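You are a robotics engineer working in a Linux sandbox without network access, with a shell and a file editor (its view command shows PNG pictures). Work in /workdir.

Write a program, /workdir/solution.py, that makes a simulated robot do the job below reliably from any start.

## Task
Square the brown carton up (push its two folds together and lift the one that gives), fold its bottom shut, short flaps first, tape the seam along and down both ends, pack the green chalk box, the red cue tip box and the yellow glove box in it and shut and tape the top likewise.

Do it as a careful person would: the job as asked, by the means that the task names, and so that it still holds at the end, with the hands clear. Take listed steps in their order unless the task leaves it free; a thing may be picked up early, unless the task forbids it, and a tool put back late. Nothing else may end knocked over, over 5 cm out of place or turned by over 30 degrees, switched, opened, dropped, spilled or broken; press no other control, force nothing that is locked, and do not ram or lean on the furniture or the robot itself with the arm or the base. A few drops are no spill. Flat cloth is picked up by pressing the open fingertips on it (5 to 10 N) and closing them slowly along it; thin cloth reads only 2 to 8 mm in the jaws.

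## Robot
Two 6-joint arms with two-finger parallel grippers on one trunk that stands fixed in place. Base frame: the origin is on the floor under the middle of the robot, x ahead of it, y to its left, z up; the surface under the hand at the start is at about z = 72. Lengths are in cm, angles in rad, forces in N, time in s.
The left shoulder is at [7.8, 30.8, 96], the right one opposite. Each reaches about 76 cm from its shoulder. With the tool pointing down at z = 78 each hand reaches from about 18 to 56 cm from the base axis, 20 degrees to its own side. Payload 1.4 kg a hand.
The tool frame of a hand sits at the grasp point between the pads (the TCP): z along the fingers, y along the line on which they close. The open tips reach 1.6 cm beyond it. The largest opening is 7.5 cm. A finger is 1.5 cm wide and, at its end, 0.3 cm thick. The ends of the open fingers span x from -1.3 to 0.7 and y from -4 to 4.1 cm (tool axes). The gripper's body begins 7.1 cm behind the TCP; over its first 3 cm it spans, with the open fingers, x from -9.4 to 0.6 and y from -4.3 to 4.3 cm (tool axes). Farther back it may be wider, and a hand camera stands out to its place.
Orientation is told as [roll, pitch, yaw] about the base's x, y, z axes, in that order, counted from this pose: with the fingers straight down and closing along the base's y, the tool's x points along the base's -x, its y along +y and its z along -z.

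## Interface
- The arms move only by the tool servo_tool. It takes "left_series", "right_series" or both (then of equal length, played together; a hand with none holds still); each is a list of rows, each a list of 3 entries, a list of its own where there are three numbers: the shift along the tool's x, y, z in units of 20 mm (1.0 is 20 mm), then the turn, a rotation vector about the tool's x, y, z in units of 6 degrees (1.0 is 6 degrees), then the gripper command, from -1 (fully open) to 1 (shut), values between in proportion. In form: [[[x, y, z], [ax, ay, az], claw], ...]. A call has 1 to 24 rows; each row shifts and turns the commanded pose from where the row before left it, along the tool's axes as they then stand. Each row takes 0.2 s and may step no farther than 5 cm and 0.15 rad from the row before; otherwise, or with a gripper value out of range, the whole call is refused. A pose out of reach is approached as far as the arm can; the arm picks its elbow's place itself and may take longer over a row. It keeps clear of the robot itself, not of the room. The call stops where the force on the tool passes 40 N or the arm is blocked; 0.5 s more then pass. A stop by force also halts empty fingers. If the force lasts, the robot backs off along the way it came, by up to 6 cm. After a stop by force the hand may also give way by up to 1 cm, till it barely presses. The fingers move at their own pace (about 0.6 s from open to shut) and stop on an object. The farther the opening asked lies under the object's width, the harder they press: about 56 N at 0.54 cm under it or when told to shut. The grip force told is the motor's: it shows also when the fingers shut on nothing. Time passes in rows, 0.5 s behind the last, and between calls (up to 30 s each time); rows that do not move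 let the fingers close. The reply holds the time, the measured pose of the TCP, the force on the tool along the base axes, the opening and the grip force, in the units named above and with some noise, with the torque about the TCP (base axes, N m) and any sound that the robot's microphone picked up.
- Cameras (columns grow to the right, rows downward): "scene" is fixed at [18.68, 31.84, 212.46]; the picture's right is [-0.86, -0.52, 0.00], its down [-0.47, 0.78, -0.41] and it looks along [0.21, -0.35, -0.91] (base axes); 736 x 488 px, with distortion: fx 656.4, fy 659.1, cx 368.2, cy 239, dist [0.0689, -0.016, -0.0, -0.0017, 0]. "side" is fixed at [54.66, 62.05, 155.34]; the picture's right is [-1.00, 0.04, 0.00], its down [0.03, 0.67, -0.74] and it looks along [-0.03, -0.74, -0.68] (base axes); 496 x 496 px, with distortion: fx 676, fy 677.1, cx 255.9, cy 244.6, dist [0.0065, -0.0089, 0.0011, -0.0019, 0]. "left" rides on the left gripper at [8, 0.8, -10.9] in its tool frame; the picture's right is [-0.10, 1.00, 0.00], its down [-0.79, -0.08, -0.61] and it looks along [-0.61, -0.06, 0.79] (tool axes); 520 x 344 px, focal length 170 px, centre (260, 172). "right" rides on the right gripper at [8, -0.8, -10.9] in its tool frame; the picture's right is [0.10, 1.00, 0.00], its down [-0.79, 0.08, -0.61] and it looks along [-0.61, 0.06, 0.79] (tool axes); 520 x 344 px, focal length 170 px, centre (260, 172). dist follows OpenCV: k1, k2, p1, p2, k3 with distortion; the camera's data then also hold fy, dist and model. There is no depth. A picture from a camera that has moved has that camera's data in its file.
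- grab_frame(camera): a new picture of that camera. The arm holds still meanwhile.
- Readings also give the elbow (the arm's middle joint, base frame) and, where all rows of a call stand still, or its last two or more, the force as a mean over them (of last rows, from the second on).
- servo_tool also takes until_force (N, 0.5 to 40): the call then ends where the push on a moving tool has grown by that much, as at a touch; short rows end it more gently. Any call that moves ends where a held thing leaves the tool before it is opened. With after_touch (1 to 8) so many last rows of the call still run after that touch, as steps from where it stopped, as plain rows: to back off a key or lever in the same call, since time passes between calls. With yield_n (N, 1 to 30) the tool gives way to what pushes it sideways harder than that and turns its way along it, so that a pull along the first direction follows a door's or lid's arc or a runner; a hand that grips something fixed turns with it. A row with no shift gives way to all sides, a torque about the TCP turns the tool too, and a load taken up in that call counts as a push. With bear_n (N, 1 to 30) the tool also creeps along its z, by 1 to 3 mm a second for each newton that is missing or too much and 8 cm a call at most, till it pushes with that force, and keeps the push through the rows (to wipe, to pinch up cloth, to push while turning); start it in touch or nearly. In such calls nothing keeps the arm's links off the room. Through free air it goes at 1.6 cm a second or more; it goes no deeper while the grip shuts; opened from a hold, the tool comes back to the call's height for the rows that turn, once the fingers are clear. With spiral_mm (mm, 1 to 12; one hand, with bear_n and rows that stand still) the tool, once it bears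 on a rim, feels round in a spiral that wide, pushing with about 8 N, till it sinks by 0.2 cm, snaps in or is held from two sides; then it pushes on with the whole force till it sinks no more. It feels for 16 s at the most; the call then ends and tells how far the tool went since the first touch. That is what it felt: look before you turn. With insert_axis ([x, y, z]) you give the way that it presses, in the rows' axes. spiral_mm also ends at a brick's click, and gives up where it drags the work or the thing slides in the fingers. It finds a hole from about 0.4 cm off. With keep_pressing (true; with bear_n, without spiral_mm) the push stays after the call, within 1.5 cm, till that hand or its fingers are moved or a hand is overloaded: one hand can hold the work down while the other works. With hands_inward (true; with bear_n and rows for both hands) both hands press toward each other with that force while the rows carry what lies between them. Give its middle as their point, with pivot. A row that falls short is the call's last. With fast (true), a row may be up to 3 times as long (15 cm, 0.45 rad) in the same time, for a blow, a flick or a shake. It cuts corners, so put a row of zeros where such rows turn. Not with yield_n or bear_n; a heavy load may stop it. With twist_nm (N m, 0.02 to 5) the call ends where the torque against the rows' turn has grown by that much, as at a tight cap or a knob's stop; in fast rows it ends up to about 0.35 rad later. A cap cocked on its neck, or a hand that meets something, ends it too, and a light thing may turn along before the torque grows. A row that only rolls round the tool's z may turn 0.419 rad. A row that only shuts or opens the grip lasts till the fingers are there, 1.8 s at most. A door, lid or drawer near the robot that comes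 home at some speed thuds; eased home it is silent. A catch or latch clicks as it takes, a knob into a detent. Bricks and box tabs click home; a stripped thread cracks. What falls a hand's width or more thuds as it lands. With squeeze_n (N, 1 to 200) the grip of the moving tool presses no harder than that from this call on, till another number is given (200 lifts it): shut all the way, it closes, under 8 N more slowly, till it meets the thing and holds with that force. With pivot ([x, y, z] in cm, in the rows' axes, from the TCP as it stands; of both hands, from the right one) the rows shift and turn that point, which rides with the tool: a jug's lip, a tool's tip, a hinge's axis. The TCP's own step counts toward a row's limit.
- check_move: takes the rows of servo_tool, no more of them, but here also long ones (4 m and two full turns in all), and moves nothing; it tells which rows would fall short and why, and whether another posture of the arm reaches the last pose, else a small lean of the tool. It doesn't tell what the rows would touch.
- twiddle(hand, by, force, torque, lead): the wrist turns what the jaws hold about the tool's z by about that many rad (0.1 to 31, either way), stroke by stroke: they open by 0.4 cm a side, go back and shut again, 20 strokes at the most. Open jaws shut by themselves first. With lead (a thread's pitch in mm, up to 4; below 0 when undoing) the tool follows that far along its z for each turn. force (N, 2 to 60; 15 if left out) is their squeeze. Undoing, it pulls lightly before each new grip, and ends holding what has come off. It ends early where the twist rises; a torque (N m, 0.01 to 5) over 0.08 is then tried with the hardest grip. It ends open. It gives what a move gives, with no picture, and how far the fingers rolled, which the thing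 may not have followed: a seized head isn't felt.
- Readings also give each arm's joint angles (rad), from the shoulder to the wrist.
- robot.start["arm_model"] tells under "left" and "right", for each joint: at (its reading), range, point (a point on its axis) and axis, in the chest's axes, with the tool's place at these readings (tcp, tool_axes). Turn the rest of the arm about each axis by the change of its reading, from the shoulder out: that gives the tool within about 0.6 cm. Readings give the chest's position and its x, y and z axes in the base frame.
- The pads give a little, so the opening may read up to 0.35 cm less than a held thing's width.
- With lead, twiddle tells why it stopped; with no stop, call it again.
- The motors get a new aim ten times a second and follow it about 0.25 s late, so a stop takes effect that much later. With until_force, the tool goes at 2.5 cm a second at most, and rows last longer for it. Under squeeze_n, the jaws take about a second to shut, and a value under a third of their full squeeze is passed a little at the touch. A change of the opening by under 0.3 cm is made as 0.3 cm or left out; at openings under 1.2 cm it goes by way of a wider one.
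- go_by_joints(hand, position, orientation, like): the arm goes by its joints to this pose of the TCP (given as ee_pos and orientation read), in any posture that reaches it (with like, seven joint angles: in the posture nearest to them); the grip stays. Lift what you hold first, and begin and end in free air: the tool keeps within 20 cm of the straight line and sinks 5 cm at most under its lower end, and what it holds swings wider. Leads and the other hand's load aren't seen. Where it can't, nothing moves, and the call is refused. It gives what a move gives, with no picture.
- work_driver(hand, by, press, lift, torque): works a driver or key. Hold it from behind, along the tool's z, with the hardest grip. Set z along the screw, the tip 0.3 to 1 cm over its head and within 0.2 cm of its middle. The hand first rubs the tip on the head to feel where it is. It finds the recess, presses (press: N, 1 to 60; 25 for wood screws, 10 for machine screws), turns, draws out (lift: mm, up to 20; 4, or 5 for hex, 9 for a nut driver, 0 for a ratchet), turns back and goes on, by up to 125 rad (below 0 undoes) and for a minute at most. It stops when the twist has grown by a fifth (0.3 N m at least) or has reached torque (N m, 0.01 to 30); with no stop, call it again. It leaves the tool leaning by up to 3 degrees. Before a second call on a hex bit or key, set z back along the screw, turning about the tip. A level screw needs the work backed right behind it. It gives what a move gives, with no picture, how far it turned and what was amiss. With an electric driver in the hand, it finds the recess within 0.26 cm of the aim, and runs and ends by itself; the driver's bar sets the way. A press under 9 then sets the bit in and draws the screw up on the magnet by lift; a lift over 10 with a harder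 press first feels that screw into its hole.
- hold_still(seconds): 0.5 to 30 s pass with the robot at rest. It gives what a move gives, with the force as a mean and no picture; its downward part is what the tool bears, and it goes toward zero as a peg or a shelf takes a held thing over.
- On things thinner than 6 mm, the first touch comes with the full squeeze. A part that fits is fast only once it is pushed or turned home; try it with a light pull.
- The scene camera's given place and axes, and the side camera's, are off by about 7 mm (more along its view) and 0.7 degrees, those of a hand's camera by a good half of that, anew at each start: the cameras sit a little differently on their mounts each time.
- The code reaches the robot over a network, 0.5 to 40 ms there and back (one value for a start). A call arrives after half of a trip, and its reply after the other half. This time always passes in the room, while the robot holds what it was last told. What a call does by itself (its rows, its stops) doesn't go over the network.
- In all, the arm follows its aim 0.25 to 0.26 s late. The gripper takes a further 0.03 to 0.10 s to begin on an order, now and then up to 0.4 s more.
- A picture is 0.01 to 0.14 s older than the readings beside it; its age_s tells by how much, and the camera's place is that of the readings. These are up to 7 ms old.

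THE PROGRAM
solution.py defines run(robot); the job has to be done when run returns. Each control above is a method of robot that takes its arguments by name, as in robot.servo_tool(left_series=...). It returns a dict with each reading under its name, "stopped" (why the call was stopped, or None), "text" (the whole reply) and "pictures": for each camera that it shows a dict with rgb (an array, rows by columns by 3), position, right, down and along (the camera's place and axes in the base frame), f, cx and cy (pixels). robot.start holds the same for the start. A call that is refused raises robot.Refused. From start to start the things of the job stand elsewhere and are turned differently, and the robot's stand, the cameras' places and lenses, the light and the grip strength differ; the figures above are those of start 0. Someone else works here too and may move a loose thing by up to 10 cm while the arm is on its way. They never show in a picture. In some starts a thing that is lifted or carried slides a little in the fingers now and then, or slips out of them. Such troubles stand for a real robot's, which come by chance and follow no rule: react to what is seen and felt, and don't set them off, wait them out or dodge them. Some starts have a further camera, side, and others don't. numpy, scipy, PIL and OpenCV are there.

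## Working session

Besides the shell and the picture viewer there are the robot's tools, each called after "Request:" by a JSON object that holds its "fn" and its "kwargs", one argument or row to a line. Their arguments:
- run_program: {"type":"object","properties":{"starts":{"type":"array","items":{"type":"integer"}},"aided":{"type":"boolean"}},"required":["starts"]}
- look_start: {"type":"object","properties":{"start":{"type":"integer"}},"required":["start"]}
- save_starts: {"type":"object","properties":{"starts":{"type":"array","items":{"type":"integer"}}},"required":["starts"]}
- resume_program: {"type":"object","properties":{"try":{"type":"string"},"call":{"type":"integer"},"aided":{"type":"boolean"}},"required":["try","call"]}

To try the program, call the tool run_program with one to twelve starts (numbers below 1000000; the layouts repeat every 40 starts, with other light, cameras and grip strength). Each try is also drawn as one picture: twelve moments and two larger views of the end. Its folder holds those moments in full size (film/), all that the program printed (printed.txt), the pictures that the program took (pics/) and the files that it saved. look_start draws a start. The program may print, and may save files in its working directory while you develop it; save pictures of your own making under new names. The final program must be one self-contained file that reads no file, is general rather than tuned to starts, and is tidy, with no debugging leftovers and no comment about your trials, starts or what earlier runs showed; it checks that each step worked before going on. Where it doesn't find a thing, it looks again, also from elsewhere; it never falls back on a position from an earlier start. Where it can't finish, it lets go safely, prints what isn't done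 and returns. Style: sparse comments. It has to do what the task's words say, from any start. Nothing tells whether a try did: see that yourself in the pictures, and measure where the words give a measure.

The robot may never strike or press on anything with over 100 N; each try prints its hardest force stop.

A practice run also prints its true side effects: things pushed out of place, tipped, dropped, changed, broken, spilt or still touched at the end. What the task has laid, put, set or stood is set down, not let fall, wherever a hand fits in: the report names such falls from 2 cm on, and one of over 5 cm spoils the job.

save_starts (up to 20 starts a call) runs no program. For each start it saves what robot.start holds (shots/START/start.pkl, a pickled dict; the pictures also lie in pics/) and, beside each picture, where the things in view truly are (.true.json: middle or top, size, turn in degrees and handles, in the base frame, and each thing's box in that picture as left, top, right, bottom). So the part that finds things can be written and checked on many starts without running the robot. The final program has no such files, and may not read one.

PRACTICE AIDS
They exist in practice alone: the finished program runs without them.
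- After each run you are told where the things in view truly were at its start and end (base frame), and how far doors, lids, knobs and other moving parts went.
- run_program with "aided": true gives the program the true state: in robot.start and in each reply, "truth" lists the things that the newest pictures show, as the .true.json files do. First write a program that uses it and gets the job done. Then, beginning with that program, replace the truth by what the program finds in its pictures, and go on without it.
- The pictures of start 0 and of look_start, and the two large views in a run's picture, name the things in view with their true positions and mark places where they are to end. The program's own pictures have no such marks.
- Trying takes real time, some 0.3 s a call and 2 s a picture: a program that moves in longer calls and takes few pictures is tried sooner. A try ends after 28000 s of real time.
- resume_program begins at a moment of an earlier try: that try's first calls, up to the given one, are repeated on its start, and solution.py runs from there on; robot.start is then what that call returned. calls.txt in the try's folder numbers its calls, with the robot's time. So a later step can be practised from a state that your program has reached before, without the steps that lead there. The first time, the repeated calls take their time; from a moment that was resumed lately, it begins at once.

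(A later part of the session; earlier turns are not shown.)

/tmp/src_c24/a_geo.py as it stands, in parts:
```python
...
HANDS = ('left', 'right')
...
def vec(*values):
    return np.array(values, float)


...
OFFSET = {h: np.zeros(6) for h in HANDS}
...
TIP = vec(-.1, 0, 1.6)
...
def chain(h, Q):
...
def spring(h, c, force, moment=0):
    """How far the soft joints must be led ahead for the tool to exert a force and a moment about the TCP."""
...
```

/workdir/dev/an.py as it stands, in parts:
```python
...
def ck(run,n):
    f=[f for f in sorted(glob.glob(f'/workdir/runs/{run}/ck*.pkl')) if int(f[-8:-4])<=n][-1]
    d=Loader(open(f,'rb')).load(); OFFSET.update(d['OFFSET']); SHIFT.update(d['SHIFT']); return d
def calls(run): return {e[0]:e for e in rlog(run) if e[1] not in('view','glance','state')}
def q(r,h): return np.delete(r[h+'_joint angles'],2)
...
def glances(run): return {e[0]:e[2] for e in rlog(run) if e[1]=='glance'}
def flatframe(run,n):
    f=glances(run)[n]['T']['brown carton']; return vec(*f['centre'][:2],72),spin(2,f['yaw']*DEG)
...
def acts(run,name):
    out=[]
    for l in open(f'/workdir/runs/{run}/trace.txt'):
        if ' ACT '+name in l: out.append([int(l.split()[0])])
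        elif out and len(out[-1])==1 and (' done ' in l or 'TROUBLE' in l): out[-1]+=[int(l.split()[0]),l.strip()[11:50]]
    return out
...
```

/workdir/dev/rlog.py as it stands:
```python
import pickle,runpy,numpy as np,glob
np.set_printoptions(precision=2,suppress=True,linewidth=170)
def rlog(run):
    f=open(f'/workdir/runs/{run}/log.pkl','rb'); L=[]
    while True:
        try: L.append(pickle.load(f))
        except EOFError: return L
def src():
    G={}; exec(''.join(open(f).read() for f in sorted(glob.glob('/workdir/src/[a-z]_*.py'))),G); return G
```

```bash
cd /workdir && cat > /tmp/q1.py <<'E'
from an import *
import sys
for run,n0,n1 in (('116_start145',88,98),('116_start146',0,0),('116_start147',0,0),('116_start142',0,0),('116_start143',0,0),('116_start144',0,0),('116_start172',0,0),('116_start155',0,0)):
    a=acts(run,'squaring')[-1]; n0,n1=a[0],a[1]
    C=calls(run); d=ck(run,n0)
    g=max(k for k in glances(run) if k<=n0); o,A=flatframe(run,g)
    print(run,a)
    for n in range(n0+6,min(n1,n0+11)+1):
        r=C[n][3]; s=''
        for h in HANDS:
            c=chain(h,q(r,h)+OFFSET[h]); s+=' %s tip%s F%s'%(h[0],np.round((c.P+c.R@TIP-o)@A,1),np.round(vec(*r[h+'_force'])@A))
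        print(n,C[n][1][:5],s)
    r=C[n0+7][3]; c=chain('left',q(r,'left')+OFFSET['left'])
    Cm=np.array([(chain('left',q(r,'left')+OFFSET['left']+spring('left',c,.1*A[:,k])).P-c.P)@A*10 for k in range(3)])
    K=np.linalg.inv(Cm); print('C',Cm.round(2).tolist(),'cmd off',(Cm@vec(26,0,-6)).round(1))
E
dev/py /tmp/q1.py
```

```text
116_start145 [88, 97, 'ROUBLE stopped in row 7 (left hand): th']
94 servo  l tip[-7.9  0.1  0.1] F[-17.   0.   3.] r tip[27.9  0.7  3.7] F[19.  1. -4.]
95 servo  l tip[-8.   0.2  0. ] F[-24.   2.   4.] r tip[27.2  0.4  4.6] F[25.  2. -1.]
96 hold_  l tip[-8.6  0.2  0.1] F[-24.  -1.   4.] r tip[26.1  0.2  5.9] F[26.  1.  2.]
97 servo  l tip[-1.6 -2.3  0.1] F[1. 0. 1.] r tip[20.4  5.2  9.8] F[ 0. -1.  2.]
C [[0.64, -0.12, 0.0], [-0.13, 0.59, 0.23], [0.0, 0.23, 0.39]] cmd off [16.6 -4.7 -2.3]
116_start146 [90, 103, 'done squaring']
96 servo  l tip[-7.7  0.3  0.4] F[-20.  -1.  11.] r tip[28.   1.1  3.5] F[20.  5. -2.]
97 servo  l tip[-7.4  0.2  0.5] F[-28.  -1.  10.] r tip[27.7  0.8  3.9] F[28.  4.  0.]
98 hold_  l tip[-7.4  0.2  0.5] F[-27.  -3.  11.] r tip[27.7  0.8  4. ] F[28.  4.  2.]
99 servo  l tip[-8.3  0.4  0.3] F[-12.  -3.   8.] r tip[24.6  0.7 10.5] F[14.  2.  5.]
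100 servo  l tip[-8.6  0.6  0.3] F[-4. -2. 10.] r tip[14.5  0.9 15.3] F[ 4. -6.  2.]
101 hold_  l tip[-8.6  0.5  0.2] F[-4. -3. 10.] r tip[14.4  0.9 15.3] F[ 4. -6.  2.]
C [[0.53, -0.17, 0.11], [-0.17, 0.59, 0.41], [0.11, 0.41, 0.64]] cmd off [13.2 -7.  -0.9]
116_start147 [76, 89, 'one squaring']
82 servo  l tip[-8.1 -0.1  0.6] F[-20. -10.  11.] r tip[27.8  0.2  3.5] F[23.  2. -2.]
83 servo  l tip[-7.7 -0.1  0.6] F[-27. -10.  11.] r tip[27.6  0.2  3.9] F[28.  4.  1.]
84 hold_  l tip[-7.7 -0.1  0.6] F[-27. -11.  13.] r tip[27.6  0.2  3.9] F[30.  4.  2.]
85 servo  l tip[-8.6  0.   0.4] F[-10. -11.  11.] r tip[23.2  0.2 11.6] F[12.  1.  7.]
86 servo  l tip[-8.9  0.1  0.4] F[ -6. -10.  10.] r tip[16.   0.2 15.1] F[ 9. -5.  6.]
87 hold_  l tip[-8.9  0.1  0.4] F[ -6. -12.  11.] r tip[16.   0.3 15. ] F[ 8. -4.  5.]
C [[0.74, -0.12, 0.09], [-0.12, 0.54, 0.59], [0.09, 0.59, 0.89]] cmd off [18.7 -6.6 -2.9]
116_start142 [124, 137, 'done squaring']
130 servo  l tip[-8.3 -0.4  0.3] F[-19.   4.   4.] r tip[27.8 -0.5  2.9] F[20.  4. -4.]
131 servo  l tip[-7.9 -0.5  0.3] F[-25.   4.   3.] r tip[27.4 -0.9  3.3] F[26.  4. -1.]
132 hold_  l tip[-7.9 -0.5  0.3] F[-25.   3.   3.] r tip[27.4 -0.9  3.4] F[26.  3. -1.]
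133 servo  l tip[-8.7 -0.3  0.3] F[-10.   3.   3.] r tip[23.4 -0.6 10.8] F[12. -2.  5.]
134 servo  l tip[-9.  -0.3  0.2] F[-3.  2.  3.] r tip[14.7  0.1 14.9] F[ 8. -4.  3.]
135 hold_  l tip[-9.  -0.2  0.3] F[-3.  3.  3.] r tip[14.7  0.1 14.9] F[ 8. -5.  3.]
C [[0.57, -0.1, 0.07], [-0.1, 0.74, 0.38], [0.07, 0.38, 0.45]] cmd off [14.4 -4.8 -0.8]
116_start143 [73, 86, 'one squaring']
79 servo  l tip[-7.4  0.   0.6] F[-18.   5.   4.] r tip[28.  -2.2  3.2] F[17. -1. -4.]
80 servo  l tip[-6.9 -0.   0.6] F[-25.   3.   3.] r tip[27.7 -2.3  3.4] F[26.  0. -1.]
81 hold_  l tip[-6.9 -0.1  0.6] F[-24.  -3.   4.] r tip[27.7 -2.3  3.4] F[26.  0. -1.]
82 servo  l tip[-8.1  0.   0.4] F[-9.  1.  2.] r tip[24.8 -1.5  9.8] F[13. -1.  2.]
83 servo  l tip[-8.5  0.   0.3] F[-1. -6.  4.] r tip[14.  -1.  15.3] F[ 6. -4.  2.]
84 hold_  l tip[-8.5  0.   0.3] F[-2. -6.  3.] r tip[14.  -1.  15.3] F[ 7. -4.  2.]
C [[0.6, -0.14, 0.09], [-0.14, 0.6, 0.36], [0.09, 0.35, 0.58]] cmd off [15.2 -5.7 -1.2]
116_start144 [83, 96, 'one squaring']
89 servo  l tip[-8.2 -0.2  0.3] F[-20.   2.   3.] r tip[28.1  0.6  3.6] F[21.  4. -1.]
90 servo  l tip[-7.9 -0.4  0.3] F[-26.   0.   2.] r tip[27.9  0.6  4. ] F[28.  4.  1.]
91 hold_  l tip[-7.9 -0.4  0.3] F[-27.   2.   2.] r tip[27.9  0.6  4.1] F[28.  2.  2.]
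92 servo  l tip[-8.7 -0.1  0.3] F[-10.   1.   2.] r tip[22.5  0.8 12.1] F[10. -1.  5.]
93 servo  l tip[-9.  -0.1  0.3] F[-6.  0.  2.] r tip[14.3  0.6 15.3] F[ 6. -5.  2.]
94 hold_  l tip[-9.  -0.1  0.3] F[-6.  1.  3.] r tip[14.3  0.5 15.3] F[ 7. -4.  1.]
C [[0.47, -0.19, 0.06], [-0.19, 0.58, 0.3], [0.06, 0.3, 0.43]] cmd off [11.8 -6.7 -1. ]
116_start172 [73, 86, 'one squaring']
79 servo  l tip[-7.2  0.5  0.9] F[-19.   8.   3.] r tip[28.3  1.8  3.4] F[21.  4. -1.]
80 servo  l tip[-6.8  0.6  1.1] F[-25.   1.   3.] r tip[28.   1.5  3.8] F[27.  7.  2.]
81 hold_  l tip[-6.8  0.6  1.1] F[-24.   0.   3.] r tip[28.   1.5  4. ] F[28.  6.  1.]
82 servo  l tip[-7.9  0.6  0.8] F[-9. -1.  3.] r tip[24.6  1.4 10.5] F[11.  2.  3.]
83 servo  l tip[-8.3  0.6  0.7] F[-3. -3.  3.] r tip[14.7  1.2 15.2] F[ 5. -8.  3.]
84 hold_  l tip[-8.3  0.6  0.8] F[-4. -3.  2.] r tip[14.6  1.2 15.1] F[ 4. -7.  3.]
C [[0.75, -0.16, 0.07], [-0.16, 0.48, 0.48], [0.07, 0.48, 0.89]] cmd off [19.2 -7.1 -3.6]
116_start155 [74, 87, 'one squaring']
80 servo  l tip[-7.5 -0.2  0.6] F[-17.   0.   3.] r tip[28.1  0.   3.6] F[20.  4. -2.]
81 servo  l tip[-7.  -0.1  0.7] F[-23.  -2.   3.] r tip[27.9 -0.2  4. ] F[27.  4. -1.]
82 hold_  l tip[-7.  -0.1  0.7] F[-24.  -3.   3.] r tip[27.9 -0.2  4.1] F[28.  4.  1.]
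83 servo  l tip[-8.1 -0.3  0.5] F[-7. -5.  2.] r tip[24.5 -0.1 10.6] F[13.  0.  4.]
84 servo  l tip[-8.6 -0.3  0.4] F[-4.  4.  2.] r tip[14.6  0.1 15.3] F[ 5. -5.  4.]
85 hold_  l tip[-8.6 -0.3  0.5] F[-5.  4.  2.] r tip[14.5  0.1 15.4] F[ 5. -5.  1.]
C [[0.67, -0.14, 0.04], [-0.12, 0.56, 0.42], [0.04, 0.42, 0.66]] cmd off [17.2 -5.7 -2.8]
```

```bash
cd /workdir && cat src/g_bench.py; grep -n "gun\|STEP\|TROUBLE" runs/116_start174/trace.txt | cut -c1-200 | head -40
```

```text
# ---------------------------------------------------------------- keeping track of the table

# Joint angles from which the hand cameras see the table from many sides; the last ones are the arms' rest.
TOUR = {'left': vec([.21, -.35, 2.18, .69, .85, -1.83], [.31, .71, .62, 1.42, .96, -1.59], [.74, -.03, 1.65, 1.06, 1.61, -1.8],
                    [1.1, -.55, 2.46, .4, 2.14, -1.68], [.4, -.05, 1.74, .76, 1.26, .23], [.51, .72, .58, 1.35, 1.24, -.08],
                    [.12, .48, 1.13, 1.41, .8, 1.74], [.33, -.47, 2.37, .36, 1.07, 1.66], [1.04, -.6, 2.5, .19, 1.72, 1.39],
                    [.15, .28, 1.3, 1.18, 1.33, -.3], [.05, 0, 1.65, 1.15, 1, -.2]),
        'right': vec([.19, -.09, 1.63, 1.09, 1.33, -.15], [1.05, -.56, 2.17, .99, 2.1, -.2], [.95, -.4, 1.98, 1.4, 2.12, 1.71],
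                     [.1, .23, 1.27, 1.41, 1.56, 1.88], [-.56, -.05, 1.85, 1.32, .7, 1.82], [-.6, -.2, 1.7, 1.5, 1.6, 1.5],
                     [-.5, .05, 1.45, 1.5, 1.6, -1.5], [.13, .43, 1.09, 1.36, 1.5, -1.88], [.71, -.46, 2.12, .91, 1.95, -1.86],
                     [-.57, -.5, 2.1, 1.19, .88, -1.77], [-.35, -.1, 1.72, 1.35, .95, -.7])}
UNSEEN = block(vec(70, 0, 85), 55 * X, 150 * Y, 13 * Z)
EYE, GAZES = vec(8, 0, -10.9), unit(vec([-.22, 0, 1], [-.25, .85, 1], [-.25, -.85, 1]))


class Bench:
    """What lies where."""

    def __init__(self, arms):
        self.arms, self.eyes, self.white = arms, Eyes(arms), {}
        self.carton, self.gun, self.boxes = Lying([0, 0, -135, 2]), Gun([0, 0, -45]), [Box(paint) for paint in BOXES]
        self.fixed, self.loose, self.sights = [TOP, UNSEEN], [], []
        self.scene = vec(*arms.robot.start['pictures']['scene']['position'])

    def blocks(self, *without):
        without += tuple(load.thing for load in self.arms.load.values())
        return self.fixed + [grown(b, .6) for thing in self.loose if thing not in without and not thing.floor for b in thing.blocks()]

    def inside(self, points):
        """How far points lie from the table's front edge and from its left one."""
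        return (points - self.corner) @ self.inward.T

    def safe(self, points):
        return self.inside(points).min((-1, -2)) + 2

    def go(self, h, goal):
        """Take a hand somewhere; tells whether the other one had to give way."""
        try:
            return self.arms.travel(h, goal, self.blocks())
        except NoWay:
            self.arms.travel(OTHER[h], TOUR[OTHER[h]][-1], self.blocks())
            self.arms.travel(h, goal, self.blocks())
            return True

    def set_down(self, h, way=None):
        """Set down what a hand holds, by default where it was taken."""
        arms, load = self.arms, self.arms.load[h]
        way = way or load.origin
        self.go(h, Way(way.p + 7 * Z, way.R))
        arms.move(step=1.5, **{h: Way(way.p + 1.5 * Z)})
        arms.move(step=.4, **{h: Way(way.p - .3 * Z)})
        arms.load[h], load.thing.x = EMPTY, load.thing.carried(load.origin, *way[:2])
        arms.move(rows=2, **{h: Way()})
        arms.grip(h, way.opening)
        arms.move(**{h: Way(way.p + 7 * Z)})

    def tour(self):
        arms, views = self.arms, []
        for h in HANDS:
            p = arms.goal(h)[0]
            arms.move(**{h: Way(vec(*p[:2], max(p[2], 103.5)) + 3 * unit((BASE[h] - p) * [1, 1, 0]))})
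        for h in HANDS:
            arms.travel(h, TOUR[h][-1], [UNSEEN])
        for h in HANDS:
            for angles in TOUR[h]:
                arms.travel(h, angles, [UNSEEN])
                views.append(self.eyes.shoot(h))
        return views + [self.eyes.shoot('scene')]

    def survey(self):
        views = self.tour()
        points = self.eyes.calibrate(views)
        for camera in (*HANDS, 'scene'):
            plain = np.vstack([cv2.remap(view.rgb, np.float32(view.project(GRID[25:55, 50:90])), None, 1).reshape(-1, 3)
                               for view in views if view.camera == camera]).astype(float)
            self.white[camera] = np.median(plain[(plain.min(1) > 70) & (plain.max(1) < 1.3 * plain.min(1))], 0)
        sights = [Sight(view, self.white[view.camera]) for view in views]
        self.corner, away = table_corner(sights)
        self.furnish(away, leaflet(points))
        back, along = np.moveaxis(self.inside(GRID), -1, 0)
        table = (back > 0) & (back < 42) & (along > 0)
        for thing, where in ((self.carton, along < 60), *((box, along < 35) for box in self.boxes),
                             (self.gun, (along > 45) & (GRID[..., 1] < -20) & (GRID[..., 0] > 7))):
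            self.find(thing, sights, table & where)
            self.loose.append(thing)
        self.fence()

    def furnish(self, away, tent):
        """Beyond the table's left edge there is a rail, and at its back the leaflet."""
        along = np.cross(away, Z)
        self.inward = np.array([away, along])
        self.fixed = [TOP, block(self.corner + 30 * away - 30.5 * along, 90 * away, 30 * along, 9 * Z)] + (
            tent or [block(self.corner + 50 * away + 40 * along, 12 * away, 30 * along, 27 * Z)])

    def fence(self):
        """What lies beyond the gun is not part of the job."""
        away, along = self.inward
        self.fixed.append(block(self.corner + 40 * away + (self.inside(self.gun.at)[1] + 42) * along, 40 * away, 30 * along, 7 * Z))

    def search(self, thing, sights, where):
        blocks = self.blocks(thing)[1:]
        votes = np.where(where, heat(sights, thing.paint, thing.height, blocks), np.float32(-1))
        plain, keen = peak(votes, thing.across), peak(np.maximum(votes, 0), thing.across)
        return max((self.search_at(thing, sights, at, blocks) for at in [plain, keen][:1 + (norm(plain - keen) > 5)]),
                   key=lambda found: found.score)

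    def search_at(self, thing, sights, at, blocks):
        sights = sorted(sights, key=lambda sight: -sight.shows(at + thing.height * Z, thing.across / 2))[:6]
        tries = [fit(sights, thing.shape, [*(at - thing.ahead * heading(yaw))[:2], yaw, *thing.x[3:]],
                     2.5 * vec(*thing.spread), blocks, 10) for yaw in thing.x[2] + vec(*thing.turns)]
        return fit(sights, thing.shape, max(tries, key=lambda found: found.score).x, thing.spread, blocks)

    def find(self, thing, sights, where):
        found = self.search(thing, sights, where)
        if found.fill > thing.least and found.seen > 1.5:
            thing.x = found.x
        else:
            thing.x[:2] = found.x[:2]
            if self.look(thing, 2.5) > 2:
                self.look(thing, 2.5)

    def behold(self):
        self.sights = [Sight(self.eyes.shoot(camera), self.white[camera]) for camera in (*HANDS, 'scene')]
        return self.sights

    def glance(self, thing, doubt=1, around=False):
        """Find a thing anew from where the hands are; gives how far off it was, or None if it is not seen well."""
        sights = self.behold()
        found = fit(sights, thing.shape, thing.x, doubt * vec(*thing.spread), self.blocks(thing)[1:])
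        if around and (found.fill < thing.least + .15 or thing.gap(found.x) > 3):
            other = self.search(thing, sights, norm(GRID - thing.at - thing.ahead * thing.axes[:, 0], axis=-1) < 16)
            found = other if other.score > found.score + 3 else found
        if around and isinstance(thing, Box):
            other = fit(sights, thing.tipped().shape, found.x, 1.5 * vec(*thing.spread), self.blocks(thing)[1:])
            if other.score > 1.08 * found.score > 0:
                thing.size, found = thing.tipped().size, other
        trusted = np.inf if around else 3 if found.seen > 1.2 else 1.2
        if found.fill < thing.least or found.seen < .5 or thing.gap(found.x) > trusted:
            return None
        off, thing.x = thing.gap(found.x), found.x
        return off

    def slip(self):
        """How far the roller of the held gun is from where it should be, in the gun's axes."""
        def shape(x):
            Q = axes @ spin(1, x[:, 3] * DEG)
            return {'roll': (p + x[:, :3] @ axes.T)[:, None, None] + (GUN_PAINTS['roll'] - HOLD[0]) @ np.swapaxes(Q, 1, 2)[:, None]}

        (p, R), load = self.arms.pose('right'), self.arms.load['right']
        axes, sights = R @ HOLD[1].T, [Sight(self.eyes.shoot(h), self.white[h], False) for h in HANDS]
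        found = fit(sights, shape, np.zeros(4), (.5, .3, 1, 2))
        if found.fill < .4 or self.arms.width('right') < 1.2:
            raise Trouble('the gun is not in the fingers as it was taken')
        off = found.x[:3] + (spin(1, found.x[3] * DEG) - np.eye(3)) @ (ROLLER - HOLD[0])
        if norm(off) > 2.2:
            self.arms.load['right'] = load._replace(origin=load.origin._replace(p=load.origin.p - self.gun.axes @ found.x[:3]))
            raise Trouble('the gun has slid in the fingers')
        return off

    def tape_seen(self, carton):
        """What the last pictures say for tape (up to 1) or against it: at four spots of the seam, and down the two ends."""
        u, v, top = carton.side(0)[0], carton.side(2)[0], carton.at + carton.top * Z
        spots = [(top + along * u, Z) for along in (-8.5, -3, 3, 8.5)] + [(top + 11.4 * out - 1.8 * Z, out) for out in (u, -u)]
        votes = [[cv2.remap(sight.map('tape'), np.float32([sight.view.project(spot + np.outer((-1, 0, 1), v))]), None, 1).mean()
                  for sight in self.sights if unit(sight.view.C - spot) @ out > .2] for spot, out in spots]
        return vec(*(max(filter(None, row), default=0) for row in votes))

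    def watch(self, h, thing, avoid=NOTHING, variant=0):
        """Take a hand to where its camera sees a thing and the scene camera still does; it peers under the plate sideways."""
        arms, point = self.arms, thing.at + thing.height * Z + thing.ahead * thing.axes[:, 0]
        R, spots, now = cone(-Z, (0, 15, 30, 45, 60), 8), thing.outline() + thing.height / 2 * Z, place(*arms.goal(h), EYE[None])
        i, j, far = combinations(range(len(R)), range(3 if distance(spots, [UNDER_PLATE]).min() < 0 else 1), vec(20, 27, 36))
        R, gaze = R[i], apply(R[i], GAZES[j])
        eye = point - (far + thing.across)[:, None] * gaze
        P, rays = eye - R @ EYE, (spots - eye[:, None]) @ R
        missed = (abs(np.arctan2(-rays[..., 0], rays[..., 2]) / DEG - 11) > 17).mean(1)
        shaded = (distance(np.linspace(spots, eye[:, None], 10), [PLATE]).min(0) < .5).mean(1)
        cost = (3 * (1 - gaze @ unit(heading(SIDE[h] * (70 + 40 * variant)) - 1.3 * Z)) + 4 * missed + 8 * shaded
                + .2 * norm(joints(h, P, R)[0] - arms.aim[h], axis=1) + (far > 30) / 2 + np.maximum(SIDE[h] * P[:, 1], 0) / 12
                + abs(variant) * np.maximum(3 - norm(eye - now, axis=1) / 4, 0))
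        load, blocks = arms.load[h], [grown(b, 1.5) for b in self.blocks()] + [PLATE, grown(TOP, 7)]
        options = rate(h, [Stage(P, R, blocks, 7.5, 0 * Z, load.balls)], cost, 200)
        hulls, line = options.hulls[0], unit(self.scene - point)
        aside = (norm(np.cross(hulls[..., :3] - point, line), axis=-1) - hulls[..., 3]).min(1)
        spare = np.minimum(options.room, apart(hulls, np.vstack([arms.hull(OTHER[h]), avoid])) - 3.5)
        best = (1.5 * worth(spare) - options.cost + .15 * np.minimum(aside, thing.across)).argmax()
        i = options.index[best]
        goal = Way(P[i], R[i], None if load.weight else 7.5) if spare[best] > 0 else TOUR[h][-1]
        self.go(h, goal)

    def look(self, thing, doubt=1.5):
        """Look at a thing with all cameras, and again from elsewhere if it is not seen well."""
        for variant in (0, -1, 1):
            for h in HANDS:
                try:
                    self.watch(h, thing, variant=variant)
                except Trouble:
                    self.arms.let_go()
            off = self.glance(thing, doubt, True)
            if off is not None:
                return off
        raise Trouble(f'the {thing.name} is not to be seen')

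    def adopt(self, carton):
        self.loose[self.loose.index(self.carton)] = self.carton = carton

    def seek(self, *states):
        """The carton as it would lie in each of these states, the likeliest first; the hands keep high above it."""
        for h in HANDS:
            self.arms.travel(h, TOUR[h][-1], self.blocks() + [UNSEEN])
        sights, where, fits = self.behold(), norm(GRID - self.carton.at, axis=-1) < 30, []
        for state in states:
            self.adopt(state)
            fits.append(self.search(state, sights, where))
        return [states[i].but(fits[i].x) for i in np.argsort([-found.score for found in fits])]

    def identify(self, *states):
        """Find out in which of these states the carton is; the first one is expected.

        It has the same outline either way up, and only the tape tells which it is."""
        self.adopt(states[0])
        for h in HANDS:
            with suppress(Trouble):
                self.watch(h, self.carton)
        seen = self.glance(self.carton, 2, True) is not None
        fits = [fit(self.sights, state.shape, state.x, 3 * vec(*state.spread), self.blocks(self.carton)[1:]) for state in states]
        best = np.argmax([found.score + (300 * self.tape_seen(state.but(found.x))[:4].mean() if state.taped else 0)
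                          for state, found in zip(states, fits)])
        if best or not seen:
            self.adopt(states[best].but(fits[best].x))
            self.look(self.carton, 2)
1:   0     0 STEP 0 finding the things
6:  61   125   see tape gun off8.4 [7.2 -38.7 -58.5] err [-1.1 0.7 1.5] z2.9 tilt0 f0.76/1.2 f0.53/1.5 cpu4.4
7:  67   139   see tape gun off14.2 [2.3 -33.3 -13.2] err [-6.1 6.0 46.8] z2.9 tilt0 f0.66/1.0 f0.68/1.0 cpu4.1
8:  67   139   find tape gun [2.3 -33.3 -13.2] err [-6.1 6.0 46.8] z2.9 tilt0 f0.68/1.0
10:  67   139 STEP 1 squaring the carton up
41: 172   366 STEP 2 standing it up
62: 225   459 STEP 3 folding its bottom shut
79: 312   608 STEP 4 taping its bottom
80: 317   617   see tape gun None [2.3 -33.3 -13.2] err [-6.1 6.0 46.8] z2.9 tilt0 f0.68/0.4 f0.68/0.4 cpu8.2
81: 322   630   see tape gun None [2.3 -33.3 -13.2] err [-6.1 6.0 46.8] z2.9 tilt0 f0.86/0.4 f0.85/0.4 cpu7.8
82: 327   643   see tape gun None [2.3 -33.3 -13.2] err [-6.1 6.0 46.8] z2.9 tilt0 f0.75/0.4 f0.67/0.4 cpu8.2
83: 327   643  TROUBLE the tape gun is not to be seen @ look:2083 < act:2515
85: 342   678   see tape gun None [2.3 -33.3 -13.2] err [-6.1 6.0 46.8] z2.9 tilt0 f0.69/0.4 f0.70/0.4 cpu8.6
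86: 347   692   see tape gun None [2.3 -33.3 -13.2] err [-6.1 6.0 46.8] z2.9 tilt0 f0.86/0.4 f0.86/0.4 cpu8.1
87: 352   705   see tape gun None [2.3 -33.3 -13.2] err [-6.1 6.0 46.8] z2.9 tilt0 f0.70/0.4 f0.70/0.4 cpu8.6
88: 352   705  TROUBLE the tape gun is not to be seen @ look:2083 < act:2515
90: 367   740   see tape gun None [2.3 -33.3 -13.2] err [-6.1 6.0 46.8] z2.9 tilt0 f0.67/0.4 f0.67/0.4 cpu8.3
91: 372   754   see tape gun None [2.3 -33.3 -13.2] err [-6.1 6.0 46.8] z2.9 tilt0 f0.85/0.4 f0.85/0.4 cpu7.8
92: 377   766   see tape gun None [2.3 -33.3 -13.2] err [-6.1 6.0 46.8] z2.9 tilt0 f0.70/0.4 f0.66/0.4 cpu8.2
93: 377   766  TROUBLE the tape gun is not to be seen @ look:2083 < act:2515
95: 392   802   see tape gun None [2.3 -33.3 -13.2] err [-6.1 6.0 46.8] z2.9 tilt0 f0.68/0.4 f0.69/0.4 cpu8.2
96: 397   815   see tape gun None [2.3 -33.3 -13.2] err [-6.1 6.0 46.8] z2.9 tilt0 f0.87/0.4 f0.87/0.4 cpu8.0
97: 402   827   see tape gun None [2.3 -33.3 -13.2] err [-6.1 6.0 46.8] z2.9 tilt0 f0.73/0.4 f0.69/0.4 cpu8.4
98: 402   827  TROUBLE the tape gun is not to be seen @ look:2083 < act:2515
100: 417   863   see tape gun None [2.3 -33.3 -13.2] err [-6.1 6.0 46.8] z2.9 tilt0 f0.69/0.4 f0.69/0.4 cpu8.7
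101: 422   876   see tape gun None [2.3 -33.3 -13.2] err [-6.1 6.0 46.8] z2.9 tilt0 f0.85/0.4 f0.84/0.4 cpu8.2
102: 427   889   see tape gun None [2.3 -33.3 -13.2] err [-6.1 6.0 46.8] z2.9 tilt0 f0.67/0.4 f0.67/0.4 cpu8.3
103: 427   889  TROUBLE the tape gun is not to be seen @ look:2083 < act:2515
105: 442   924   see tape gun None [2.3 -33.3 -13.2] err [-6.1 6.0 46.8] z2.9 tilt0 f0.71/0.4 f0.71/0.4 cpu8.3
106: 447   938   see tape gun None [2.3 -33.3 -13.2] err [-6.1 6.0 46.8] z2.9 tilt0 f0.87/0.4 f0.87/0.4 cpu8.4
107: 452   951   see tape gun None [2.3 -33.3 -13.2] err [-6.1 6.0 46.8] z2.9 tilt0 f0.67/0.4 f0.67/0.4 cpu8.9
108: 452   951  TROUBLE the tape gun is not to be seen @ look:2083 < act:2515
110: 467   988   see tape gun None [2.3 -33.3 -13.2] err [-6.1 6.0 46.8] z2.9 tilt0 f0.67/0.4 f0.66/0.4 cpu8.7
111: 472  1001   see tape gun None [2.3 -33.3 -13.2] err [-6.1 6.0 46.8] z2.9 tilt0 f0.86/0.4 f0.85/0.4 cpu8.2
112: 477  1014   see tape gun None [2.3 -33.3 -13.2] err [-6.1 6.0 46.8] z2.9 tilt0 f0.69/0.4 f0.68/0.4 cpu8.6
113: 477  1014  TROUBLE the tape gun is not to be seen @ look:2083 < act:2515
115: 487  1041 STOPPED the tape gun is not to be seen
```

```bash
cd /workdir && sed -n '/^def press_and_drag/,/^def sliding/p' src/f_steps.py; grep -n "^def \|^class " src/f_steps.py src/e_things.py
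```

```text
def press_and_drag(arms, h, p, shift, force=7):
    arms.move(step=1, **{h: Way(p + .8 * Z)})
    arms.move(step=.4, **{h: Way(p, force=-3 * Z)})
    if arms.pose(h)[0][2] < p[2] - 1.3:
        raise Trouble('the fingertip has missed what it was to press on')
    arms.move(step=.9, **{h: [Way(force=-force * Z), Way(force=force * (.45 * unit(shift) - Z)), Way(p + shift)]})
    arms.move(**{h: [Way(force=-5 * Z), Way(p + shift + .7 * Z, force=0 * Z), Way(p + shift + 3 * Z)]})


def astray(gun, poses, goal, blocks):
    """The cost of a way on which the gun meets things or does not come to the goal."""
    return (norm(gun.middle(poses[-1]) - gun.middle(goal), axis=1) / 2 + ((poses[-1][:, 2] - goal[2]) / 20) ** 2
            + 20 * gun.meeting(poses, blocks[1:], .5))


def nudging(gun, goal, blocks):
    """Two fingertips press on the roll and drag the gun toward a pose."""
    way, out, lean, share, turned = combinations(np.arange(0, 360, 22.5), (0, 3.3, -3.3), (-28, -14, 0, 14, 28),
                                                 (1, .85, .7, .5, .25), (1, .6, .2))
    R = frame(tilted(-Z, heading(way), lean), x=heading(way))
    press = tcp(out[:, None] * heading(way) + 5.4 * Z, R, -Z)
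    poses = [gun.x + u * np.c_[share, share, turned] * (goal - gun.x) for u in np.linspace(0, 1, 5)]
    Q = [turn(Z, x[:, 2] - gun.x[2]) for x in poses]
    P, R = [x * [1, 1, 0] + TABLE * Z + apply(q, press) for x, q in zip(poses, Q)], [q @ R for q in Q]
    options = rate('right', [Stage(P[0] + 3 * Z, R[0], blocks + gun.blocks(), 6)]
                   + [Stage(P[k], R[k], blocks, 6, -8 * Z) for k in (0, 2, 4)],
                   astray(gun, poses, goal, blocks) + abs(out) / 3 + abs(lean) / 40, 1)
    ways = [Way(p[options.index[0]], r[options.index[0]]) for p, r in zip(P, R)]

    def act(arms):
        arms.move(step=1, right=Way(ways[0].p + Z))
        arms.move(step=.4, right=ways[0]._replace(force=-8 * Z))
        arms.move(step=.8, swing=.06, right=[b._replace(force=-8 * Z + 3 * (b.p - a.p) / max(norm(b.p - a.p), 1))
                                             for a, b in zip(ways, ways[1:])])
        arms.move(right=[Way(force=-5 * Z), Way(ways[-1].p + Z, force=0 * Z), Way(ways[-1].p + 3 * Z)])
        return gun.but(poses[-1][options.index[0]])

    return lone(options, {'right': Way(ways[0].p + 3 * Z, ways[0].R, 6)}, act)


def hauling(gun, goal, blocks):
    """Where two have no room, one fingertip presses on the roller or the roll's rim; the gun trails it and turns as it must."""
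    spots, R = np.vstack([ROLLER + 2.6 * Z, 4.2 * heading(np.arange(0, 360, 45)) + 5.4 * Z]), tacky(cone(-Z, (0, 20, 35, 50), 12))
    k, way, far = combinations(range(len(spots)), np.arange(0, 360, 22.5), (3, 5, 8))
    start, shift, arm = gun.at + spots[k] @ gun.axes.T, far[:, None] * heading(way), (spots[k] - BALANCE) @ gun.axes.T * [1, 1, 0]
    yaw = gun.x[2] + np.cross(arm, shift)[:, 2] / ((arm * arm).sum(1) + 49) / DEG
    poses = np.c_[(start + shift - apply(spin(2, yaw * DEG), spots[k]))[:, :2], yaw]
    under = np.maximum(3 - (abs(poses[:, :2] - PLATE[0, :2]) - PLATE[1:3].sum(0)[:2]).max(1), 0) * (goal[0] > gun.x[0] + 4)
    cost = astray(gun, [poses], goal, blocks) + 2 * under + 4
    rows = np.arange(len(k)).reshape(len(spots), -1)
    j, i = combinations(np.take_along_axis(rows, cost[rows].argsort(1)[:, :6], 1).ravel(), range(len(R)))
    R, P, shift, poses = R[i], tcp(start[j], R[i], -Z), shift[j], poses[j]
    options = rate('right', [Stage(P + 2.5 * Z, R, blocks), Stage(P + Z, R, blocks + gun.blocks(), 0, -8 * Z),
                             Stage(P + shift, R, blocks, 0, -8 * Z), Stage(P + shift + 2.5 * Z, R, blocks)], cost[j] + 2 * R[:, 2, 2], 1)
    i = options.index[0]

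    def act(arms):
        press_and_drag(arms, 'right', P[i], shift[i])
        return gun.but(poses[i])

    return lone(options, {'right': Way(P[i] + 2.5 * Z, R[i], 0)}, act)


def on_axle(carton, blocks, path, result):
    """Two fingertips hold the carton by its long walls, like an axle, and take it through stations.

    These are a pose on the table, the axle's place along and above that, the carton's tilt, and the push downward."""
    long, high = (11.4, 9.1) if isinstance(carton, Standing) else (9.1, 11.4)
    body, options, found = block(vec(-path[0][1], 0, high - path[0][2]), long * X, 7.8 * Y, high * Z), {}, {}

    def axle(x, along, height, tilt, _, share=1):
        return vec(*x[:2], TABLE + height) + along * heading(x[2]), spin(2, x[2] * DEG) @ spin(1, -share * tilt * DEG)

    def hand(h, R, follow, station, gap, force):
        (p, Q), out = axle(*station, follow), SIDE[h] * heading(station[0][2] + 90)
        return Way(tcp(p + (7.8 + gap) * out, Q @ R, -out), Q @ R, 0, -force * out - station[4] * Z)

    for h in HANDS:
        aside, flip, lean, roll, follow = combinations((36, 44, 50, 56, 62), (1, -1), (-20, -10, 0, 10), range(0, 360, 15), (-.4, 0, .3))
        R = turn(Y, roll) @ frame(-SIDE[h] * Y, x=Z) @ spin(1, lean * DEG) @ spin(0, flip * aside * DEG)
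        stages = [Stage(way.p, way.R, blocks + [body @ Q.T + np.outer((1, 0, 0, 0), p)], 0, way.force)
                  for gap, force, stations in ((1, 9, path), (3, 0, (path[0], path[-1]))) for station in stations
                  for way, (p, Q) in [(hand(h, R, follow, station, gap, force), axle(*station))]]
        cost = np.interp(aside, [36, 44, 50, 62], [2.5, .4, 0, .3]) + abs(lean + 8) / 30 + abs(follow) - follow / 2
        options[h], found[h] = rate(h, stages, cost, 100), (R, follow, aside)
    *picks, spare = pair(options['left'], options['right'], [(k, k) for k in range(len(path))])
    found = {h: [column[i] for column in found[h]] for h, i in zip(HANDS, picks)}
    squeeze = np.interp(min(aside for *_, aside in found.values()), [36, 44, 50], [12, 8.5, 7.5])

    def at(station, force, gap=0):
        return {h: hand(h, R, follow, station, gap, force) for h, (R, follow, _) in found.items()}

    def act(arms):
        arms.move(step=1, **at(path[0], 0, .5))
        for station in path:
            arms.move(step=.7, rows=3, **at(station, squeeze))
            if sum(SIDE[h] * (arms.goal(h)[0] - arms.pose(h)[0]) @ heading(station[0][2] + 90) for h in HANDS) > 2.2:
                raise Trouble('the carton has slipped from the fingertips')
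        arms.move(step=.7, **at(path[-1], 0, 3))
        return result

    return Plan(spare, at(path[0], 0, 3), act)


SWING = (5, 12.3, 0, 0), (6, 17.5, 20, 0), (7, 21.8, 60, 0), (6.5, 21.5, 90, 0), (5.5, 16.6, 90, 0)
TOPPLE = ((-4.6, 16, 0, 0), (-4.6, 16, 0, 2), (-12, 16.1, 26, 2), (-17, 14.4, 44, 1), (-20.3, 11.8, 60, 0), (-21.5, 7.5, 79, 0),
          (-13, 6.3, 84, 0), (-13, 4.3, 90, 0))


def rolling(carton, blocks):
    """From its flaps the carton is lifted and swings onto an end wall; from there it is tipped over that wall's edge."""
    path = SWING if isinstance(carton, Standing) else TOPPLE
    return on_axle(carton, blocks, [(carton.x, *station) for station in path], carton.tipped())


def hoisting(carton, goal, blocks):
    """The carton hangs from the axle, just clear of the table, and is carried to the goal."""
    along, height = (0, 15) if isinstance(carton, Standing) else (-2.4, 17)
    ups = (carton.x, 0), (carton.x, 2.2), *((x, 2.2) for x in carton.toward(goal, 2)), (goal, -.3)
    return on_axle(carton, blocks, [(x, along, height + up, 0, 0) for x, up in ups], carton.but(goal))


# ---------------------------------------------------------------- the boxes

def sliding(box, goal, blocks):
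src/f_steps.py:10:def lone(options, ready, act):
src/f_steps.py:14:def better(plans):
src/f_steps.py:18:def dragging(carton, goal, blocks):
src/f_steps.py:43:def near_fold(carton, angle):
src/f_steps.py:48:def strength(h, P, R, push):
src/f_steps.py:53:def shoved(carton):
src/f_steps.py:57:def squaring(flat, blocks, higher=0, squeeze=32):
src/f_steps.py:131:def on_end_wall(carton, R, angle, gap):
src/f_steps.py:138:def overfolding(carton, blocks):
src/f_steps.py:169:def carry(arms, h, ways):
src/f_steps.py:182:def standing_up(carton, goal, blocks, safe):
src/f_steps.py:222:def shifting(carton, goal, blocks, safe):
src/f_steps.py:258:def bend(arms, h, carton, k, at, first=0, backed=True):
src/f_steps.py:276:def spreading(carton, blocks):
src/f_steps.py:298:def over_end(carton, k, R, aside, angle, opening=7.5, gap=.2):
src/f_steps.py:309:def folding_shorts(carton, blocks):
src/f_steps.py:362:def folding_long(carton, k, blocks):
src/f_steps.py:411:def taping(carton, blocks, slip=None):
src/f_steps.py:493:def taking(gun, blocks):
src/f_steps.py:512:def press_and_drag(arms, h, p, shift, force=7):
src/f_steps.py:521:def astray(gun, poses, goal, blocks):
src/f_steps.py:527:def nudging(gun, goal, blocks):
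src/f_steps.py:552:def hauling(gun, goal, blocks):
src/f_steps.py:575:def on_axle(carton, blocks, path, result):
src/f_steps.py:621:def rolling(carton, blocks):
src/f_steps.py:627:def hoisting(carton, goal, blocks):
src/f_steps.py:636:def sliding(box, goal, blocks):
src/f_steps.py:655:def grasps(box, flip, lean, offset):
src/f_steps.py:661:def picking(options, h, box, p, R, then):
src/f_steps.py:676:def lifting(box, goal, blocks):
src/f_steps.py:693:def funnel(B, along, top):
src/f_steps.py:700:def packing(carton, box, blocks):
src/f_steps.py:725:def lowering(carton, planned, box, h, ways):
src/e_things.py:5:class Thing:
src/e_things.py:59:class Box(Thing):
src/e_things.py:86:def drum(middle, radius, height):
src/e_things.py:99:class Gun(Thing):
src/e_things.py:124:class Carton(Thing):
src/e_things.py:136:class Lying(Carton):
src/e_things.py:150:class Standing(Carton):
src/e_things.py:196:class Toppled(Carton):
```

```bash
cd /workdir && sed -n 1,122p src/e_things.py; sed -n 1,150p src/d_fit.py
```

```text
# ---------------------------------------------------------------- the things on the table

class Thing:
    """Something whose numbers x begin with its place and turn on the table."""
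    turns, ahead, floor = (0, -22, 22), 0, 0

    def __init__(self, x):
        self.x = vec(*x)

    @property
    def at(self):
        return vec(self.x[0], self.x[1], TABLE)

    @property
    def axes(self):
        return spin(2, self.x[2] * DEG)

    def but(self, values, first=0):
        """A copy with some of the numbers changed."""
        other = copy.copy(self)
        other.x = np.r_[self.x[:first], values, self.x[first + np.size(values):]]
        return other

    def blocks(self):
        return [b @ self.axes.T + [self.at, 0 * Z, 0 * Z, 0 * Z] for b in self.parts()]

    def outline(self, x=None):
        """Points that cover its foot, for any number of poses."""
        x = self.x if x is None else x
        return place(x[..., :1] * X + x[..., 1:2] * Y + (TABLE + 1) * Z, spin(2, x[..., 2] * DEG), self.rim())

    def rim(self):
        corners = np.vstack([SIGNS @ b for b in self.parts()])
        low, high = corners.min(0), corners.max(0)
        xs, ys = (np.linspace(a, b, int((b - a) / 2.5) + 2) for a, b in zip(low[:2], high[:2]))
        return np.vstack([np.transpose(combinations(*grid, [0])) for grid in (
            (xs, ys[[0, -1]]), (xs[[0, -1]], ys[1:-1]), (xs[2:-1:2], ys[2:-1:2]))])

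    def meeting(self, poses, blocks, margin=1):
        """How much more than now its foot reaches into the blocks, at the worst pose of each way."""
        worst = np.max([intrusion(self.outline(x), blocks, margin) for x in poses], 0)
        return np.maximum(worst - intrusion(self.outline(), blocks, margin), 0)

    def toward(self, goals, count):
        return [self.x[:3] + u * (goals[..., :3] - self.x[:3]) for u in np.arange(1, count + 1) / count]

    def carried(self, start, p, R):
        """Its pose on the table under a hand that took it at the start."""
        Q = R @ start.R.T
        return vec(*(p + Q @ (self.at - start.p))[:2], bearing(Q @ self.axes[:, 0]))

    def gap(self, x):
        """How far (cm) its ends lie from where they would be at x."""
        return norm(self.outline() - self.outline(x), axis=-1).max(-1)


class Box(Thing):
    spread, turns, across, least, pressure = (1, 1, 12), (0, 45, 90, 135), 5, .25, 7

    def __init__(self, paint):
        super().__init__([0, 0, 0])
        self.name, self.paint, self.size = paint + ' box', paint, BOXES[paint]

    @property
    def height(self):
        return self.size[2]

    @property
    def on_edge(self):
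        return self.size[2] > self.size[1]

    def tipped(self):
        other = self.but([])
        other.size = self.size[[0, 2, 1]]
        return other

    def parts(self):
        return [block((self.floor + self.height / 2) * Z, *np.diag(self.size / 2))]

    def shape(self, x):
        return {self.paint: posed(x, faces((self.floor + self.height / 2) * Z, self.size))}


def drum(middle, radius, height):
    """The top and the side of an upright cylinder as four-cornered pieces."""
    rim = middle + radius * heading(np.arange(0, 361, 40))
    return np.concatenate([disc(middle, radius), np.stack([rim[:-1], rim[1:], rim[1:] - height * Z, rim[:-1] - height * Z], 1)])


ROLLER = vec(10.4, -5.9, 3)
STRIP = vec([[4.1, 3.5, .6], [4.1, 3.5, 5.3], [11.3, -5.1, 5.3], [11.3, -5.1, .6]])
NOSE = drum(ROLLER + 2.6 * Z, 1.3, 5.2)
GUN_PAINTS = {'roll': np.concatenate([drum(5.4 * Z, 5.45, 4.9), STRIP, NOSE[8:]]), 'dark': NOSE,
              'red': np.concatenate([disc(5.45 * Z, 3.75), faces(vec(-13, -2.6, 2.9), vec(12, 1.9, 2.8))])}


class Gun(Thing):
    """It lies on its side; its axes start under the roll's middle, with x toward the nose."""
    name, paint, spread, height, across, least = 'tape gun', 'roll', (1, 1, 5), 4, 10, .25
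    turns = 0, -12, 12, -24, 24

    @staticmethod
    def middle(x):
        return x[..., :2] + (spin(2, x[..., 2] * DEG) @ vec(-3.7, -.9, 0))[..., :2]

    def near(self, x, far, turned):
        return norm(self.middle(self.x) - self.middle(x)) < far and abs(self.x[2] - x[2]) < turned

    def parts(self):
        return [block(2.8 * Z, 5.4 * heading(a), 3.1 * heading(a + 90), 2.8 * Z) for a in (0, 60, 120)] + [
            block(vec(7.4, -4.9, 2.9), 4.2 * X, 2.2 * Y, 2.9 * Z),
            block(vec(7, -1.4, 2.9), 5.6 * heading(-50), heading(40), 2.9 * Z), block(vec(-12.2, -2.6, 2.2), 6.9 * X, Y, 2.2 * Z)]

    def rim(self):
        return np.vstack([5.4 * heading(np.arange(0, 360, 30)), np.linspace([-6, -2.6, 0], [-19.1, -2.6, 0], 5),
                          vec([0, 0, 0], [4.3, -6.5, 0], [7.8, -7, 0], [11.6, -7, 0], [11.6, -4.5, 0], [8.9, -2.3, 0], [6.5, .6, 0])])

    def shape(self, x):
        return {paint: posed(x, pieces) for paint, pieces in GUN_PAINTS.items()}


# ---------------------------------------------------------------- finding things

# Hue (degrees), its tolerance and half the usual saturation.
PAINTS = {'brown': (44.5, 10.5, .19), 'yellow': (22, 12, .2), 'red': (85, 11, .25), 'green': (-63, 22, .14),
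          'tape': (40, 12, .5)}
GRID = np.stack(np.meshgrid(np.arange(-5., 95), np.arange(-75., 55), [TABLE], indexing='ij'), -1)[:, :, 0]


class Sight:
    """What the pixels of a view speak for: from -1 (against) to 1 (for), and 0 where something is in the way."""

    def __init__(self, view, white, loads=True):
        self.view, self.maps, hulls = view, {}, []
        for h, (angles, width, held) in view.arms.items():
            c = chain(h, angles + OFFSET[h])
            body = skin(c, width, held if loads else NOTHING)
            hulls += ([body[norm(body[:, :3] - view.C, axis=1) > 6] + [0, 0, 0, .25], links(c)] if h == view.camera
                      else [body + [0, 0, 0, .6], hull(c)])
        hulls, blocks = np.vstack(hulls), [grown(b, .4) for b in TRUNK]
        rows, columns = view.rgb.shape[:2]
        pixels = np.stack(np.meshgrid(np.arange(1.5, columns, 4), np.arange(1.5, rows, 4)), -1)
        self.rays = (view.rays(pixels.reshape(-1, 2)) @ view.A.T).reshape(*pixels.shape[:2], 3)
        away = hulls[:, :3] - view.C
        far = norm(away, axis=1)
        wide = np.sqrt(np.maximum(1 - ((hulls[:, 3] + .015 * far) / far) ** 2, 0))
        self.hidden = (self.rays @ unit(away[wide > 0]).T > wide[wide > 0]).any(-1) | (self.depth(blocks) < np.inf)
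        r, g, b = np.moveaxis(cv2.GaussianBlur(view.rgb.astype(np.float32), (0, 0), .6) / np.float32(unit(white) * 3 ** .5), -1, 0)
        self.level = (r + g + b) / 3
        self.hue, self.strength = np.arctan2(r - g, g - b) / DEG, np.hypot(r - g, g - b) / (self.level + 10)
        middle = self.depth([block(vec(36, -5, TABLE), 18 * X, 28 * Y, .1 * Z)]) < np.inf
        plain = self.level[self.shown(self.hidden | ~middle) & (self.strength < .08)]
        self.level /= np.percentile(plain, 75) if len(plain) > 200 else white.mean()

    def depth(self, blocks):
        found = np.full(self.rays.shape[:2], np.inf)
        for b in blocks:
            dual = np.linalg.inv(b[1:])
            start, pace = (self.view.C - b[0]) @ dual, self.rays @ dual + 1e-9
            enter, leave = ((-np.sign(pace) - start) / pace).max(-1), ((np.sign(pace) - start) / pace).min(-1)
            found = np.where(np.maximum(enter, 0) < leave, np.minimum(found, enter), found)
        return found

    def shown(self, hidden):
        return cv2.resize(np.float32(hidden), self.level.shape[::-1]) < .3

    def shows(self, point, radius):
        """How well the surroundings of a point are seen."""
        spots = np.int32(self.view.project(point + radius * heading(np.arange(0, 360, 30))) // 4)
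        within = ((spots >= 0) & (spots < self.hidden.shape[::-1])).all(1)
        free = ~self.hidden[spots[within, 1], spots[within, 0]]
        return free.sum() * self.view.f[0] / (norm(point - self.view.C) + 20) * (self.view.A[:, 2] @ (point - self.view.C) > 0)

    def likeness(self, paint):
        if paint == 'table':
            return np.minimum(2 - self.strength / .07, (self.level - .52) / .1)
        if paint == 'dark':
            return (.5 - self.level) / .12
        if paint == 'roll':
            return np.max([np.minimum(self.likeness(other), most) for other, most in (('tape', 1), ('red', .2), ('brown', 0))], 0)
        hue, tolerance, half = PAINTS[paint]
        value = np.minimum(2 * self.strength / half - 2, (tolerance - abs(self.hue - hue)) / 3)
        label = np.minimum(np.maximum(self.level - 1.1, .4 - self.level) / .1 - 1, 0)
        return np.where(self.strength < .2, np.maximum(value, label), value) if paint in BOXES else value

    def map(self, paint, blocks=(), far=1e3):
        """Blocks nearer than `far` hide what is sought; those behind it may look like it, and so count less."""
        if paint not in self.maps:
            self.maps[paint] = np.clip(self.likeness(paint), -1, 1).astype(np.float32)
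        depth = self.depth(blocks)
        votes = self.maps[paint] * self.shown(self.hidden | (depth < far))
        return np.where(self.shown(depth < np.inf), votes, np.minimum(votes, .3 * votes))


def heat(sights, paint, height, blocks=()):
    """The mean vote of the sights over the table's grid, at a height above it."""
    total, count = 0, .5
    for sight in sights:
        where = np.float32(sight.view.project(GRID + height * Z))
        vote = cv2.remap(sight.map(paint, blocks), where, None, cv2.INTER_LINEAR)
        total, count = total + vote, count + (vote != 0)
    return np.float32(total / count)


def peak(votes, size):
    return GRID[np.unravel_index(cv2.blur(votes, (size, size)).argmax(), votes.shape)]


Fit = namedtuple('Fit', 'x fill seen score')


def fit(sights, shape, guess, spread, blocks=(), rounds=22, count=50):
    """The numbers x for which shape(x), convex polygons by paint, best covers that paint in the sights.

    Also gives the balance of the votes inside the outline, and in how many views' worth it is seen."""
    rng, guess, spread = np.random.default_rng(0), vec(*guess), vec(*spread)
    first = shape(guess[None])
    middle, layers = np.mean([polygons[0].mean((0, 1)) for polygons in first.values()], 0), []
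    for sight in sights:
        far = norm(middle - sight.view.C)
        if (middle - sight.view.C) @ sight.view.A[:, 2] > .4 * far:
            layers += [(sight.view, paint, sight.map(paint, blocks, far), far / sight.view.f[0]) for paint in first]

    def cover(corners, votes):
        low = np.clip(corners.min((0, 1)) // 16, 0, votes.shape[::-1])
        part = votes[low[1]:max(corners[..., 1].max() // 16 + 2, 0), low[0]:max(corners[..., 0].max() // 16 + 2, 0)]
        mask = np.zeros(part.shape, np.uint8)
        for polygon in np.int32(corners - 16 * low) if part.size else ():
            cv2.fillConvexPoly(mask, polygon, 1, cv2.LINE_8, 4)
        return part[mask.view(bool)]

    mean, cov = guess, np.diag(spread ** 2)
    for k in range(rounds):
        tries = mean + rng.normal(size=(count * (3 if k < 2 else 1), len(mean))) @ np.linalg.cholesky(cov).T
        drawn, score = shape(tries), -.3 * (((tries - guess) / spread) ** 2).sum(1)
        for view, paint, votes, scale in layers:
            score += [cover(corners, votes).sum() * scale * .2 for corners in np.int32(16 * view.project(drawn[paint]))]
        best = tries[np.argsort(-score)[:count // 5]]
        step, mean = best - mean, best.mean(0)
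        cov = .45 * cov + .55 * (.3 * step.T @ step / len(best) + .7 * np.cov(best.T)) + 1e-6 * np.diag(spread ** 2)
    drawn, total, shown, seen = shape(mean[None]), 0, 1e-6, 0
    for view, paint, votes, scale in layers:
        corners = view.project(drawn[paint][0])
        inside = cover(np.int32(16 * corners), votes)
        total, shown = total + np.sign(inside).sum() * scale, shown + np.count_nonzero(inside) * scale
        seen += np.count_nonzero(inside) / max(cv2.contourArea(cv2.convexHull(np.float32(corners.reshape(-1, 2)))), 1)
    return Fit(mean, total / shown, seen / len(first), score.max())


def posed(x, points):
    """Points of a thing whose first three numbers are its x, y and turn."""
    R = spin(2, x[:, 2] * DEG)
    return np.c_[x[:, :2], np.full(len(x), TABLE)][:, None, None] + points @ np.swapaxes(R, 1, 2)[:, None]


def faces(middle, size):
    corners = SIGNS[:, 1:] * size / 2 + middle
    return corners[[[1, 3, 7, 5], [0, 1, 3, 2], [4, 5, 7, 6], [0, 1, 5, 4], [2, 3, 7, 6]]]


def disc(middle, radius):
    """A level disc as four-cornered pieces."""
    rim = middle + radius * heading(np.arange(18) * 20)
    return rim[[[i, i + 1, 16 - i, 17 - i] for i in range(8)]]


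BOXES = {'green': vec(10.5, 5.4, 2.8), 'red': vec(9, 5, 3), 'yellow': vec(12, 5.6, 3.4)}


def table_corner(sights):
```

```bash
cd /workdir && sed -n 60,200p dev/an.py | cut -c1-240 | grep -n "def " ; grep -n "def showglance" -A12 dev/an.py | cut -c1-260
```

```text
8:def explain(f,G=None):
10:    def r(h,stages,cost=0,keep=60): why(h,stages,cost); return old(h,stages,cost,keep)
14:def showglance(run,n,r=20,size=330,true=True):
73:def showglance(run,n,r=20,size=330,true=True):
74-    ck(run,n); L=rlog(run); V=views(run,L); g=[e[2] for e in L if e[1]=='glance' and e[0]==n][-1]; th=GG[g['cls']].__new__(GG[g['cls']]); th.__dict__.update(g['d']); ims=[]; S=[]
75-    for k in sorted(k for k in V if k<=n)[-3:]:
76-        v=V[k]; s=Sight(v,g['white'][v.camera]); S.append(s); p=th.at+th.height*Z
77-        ims.append(crop(draw(v,th.shape,th.x,k=2),v,p,r,2,size)); m=s.map(th.paint,g['blocks'][1:],norm(p-v.C)); ims.append(crop(cv2.cvtColor(np.uint8(127+127*m),cv2.COLOR_GRAY2BGR),v,p,r,1,size))
78-    return th,g,S,ims
```

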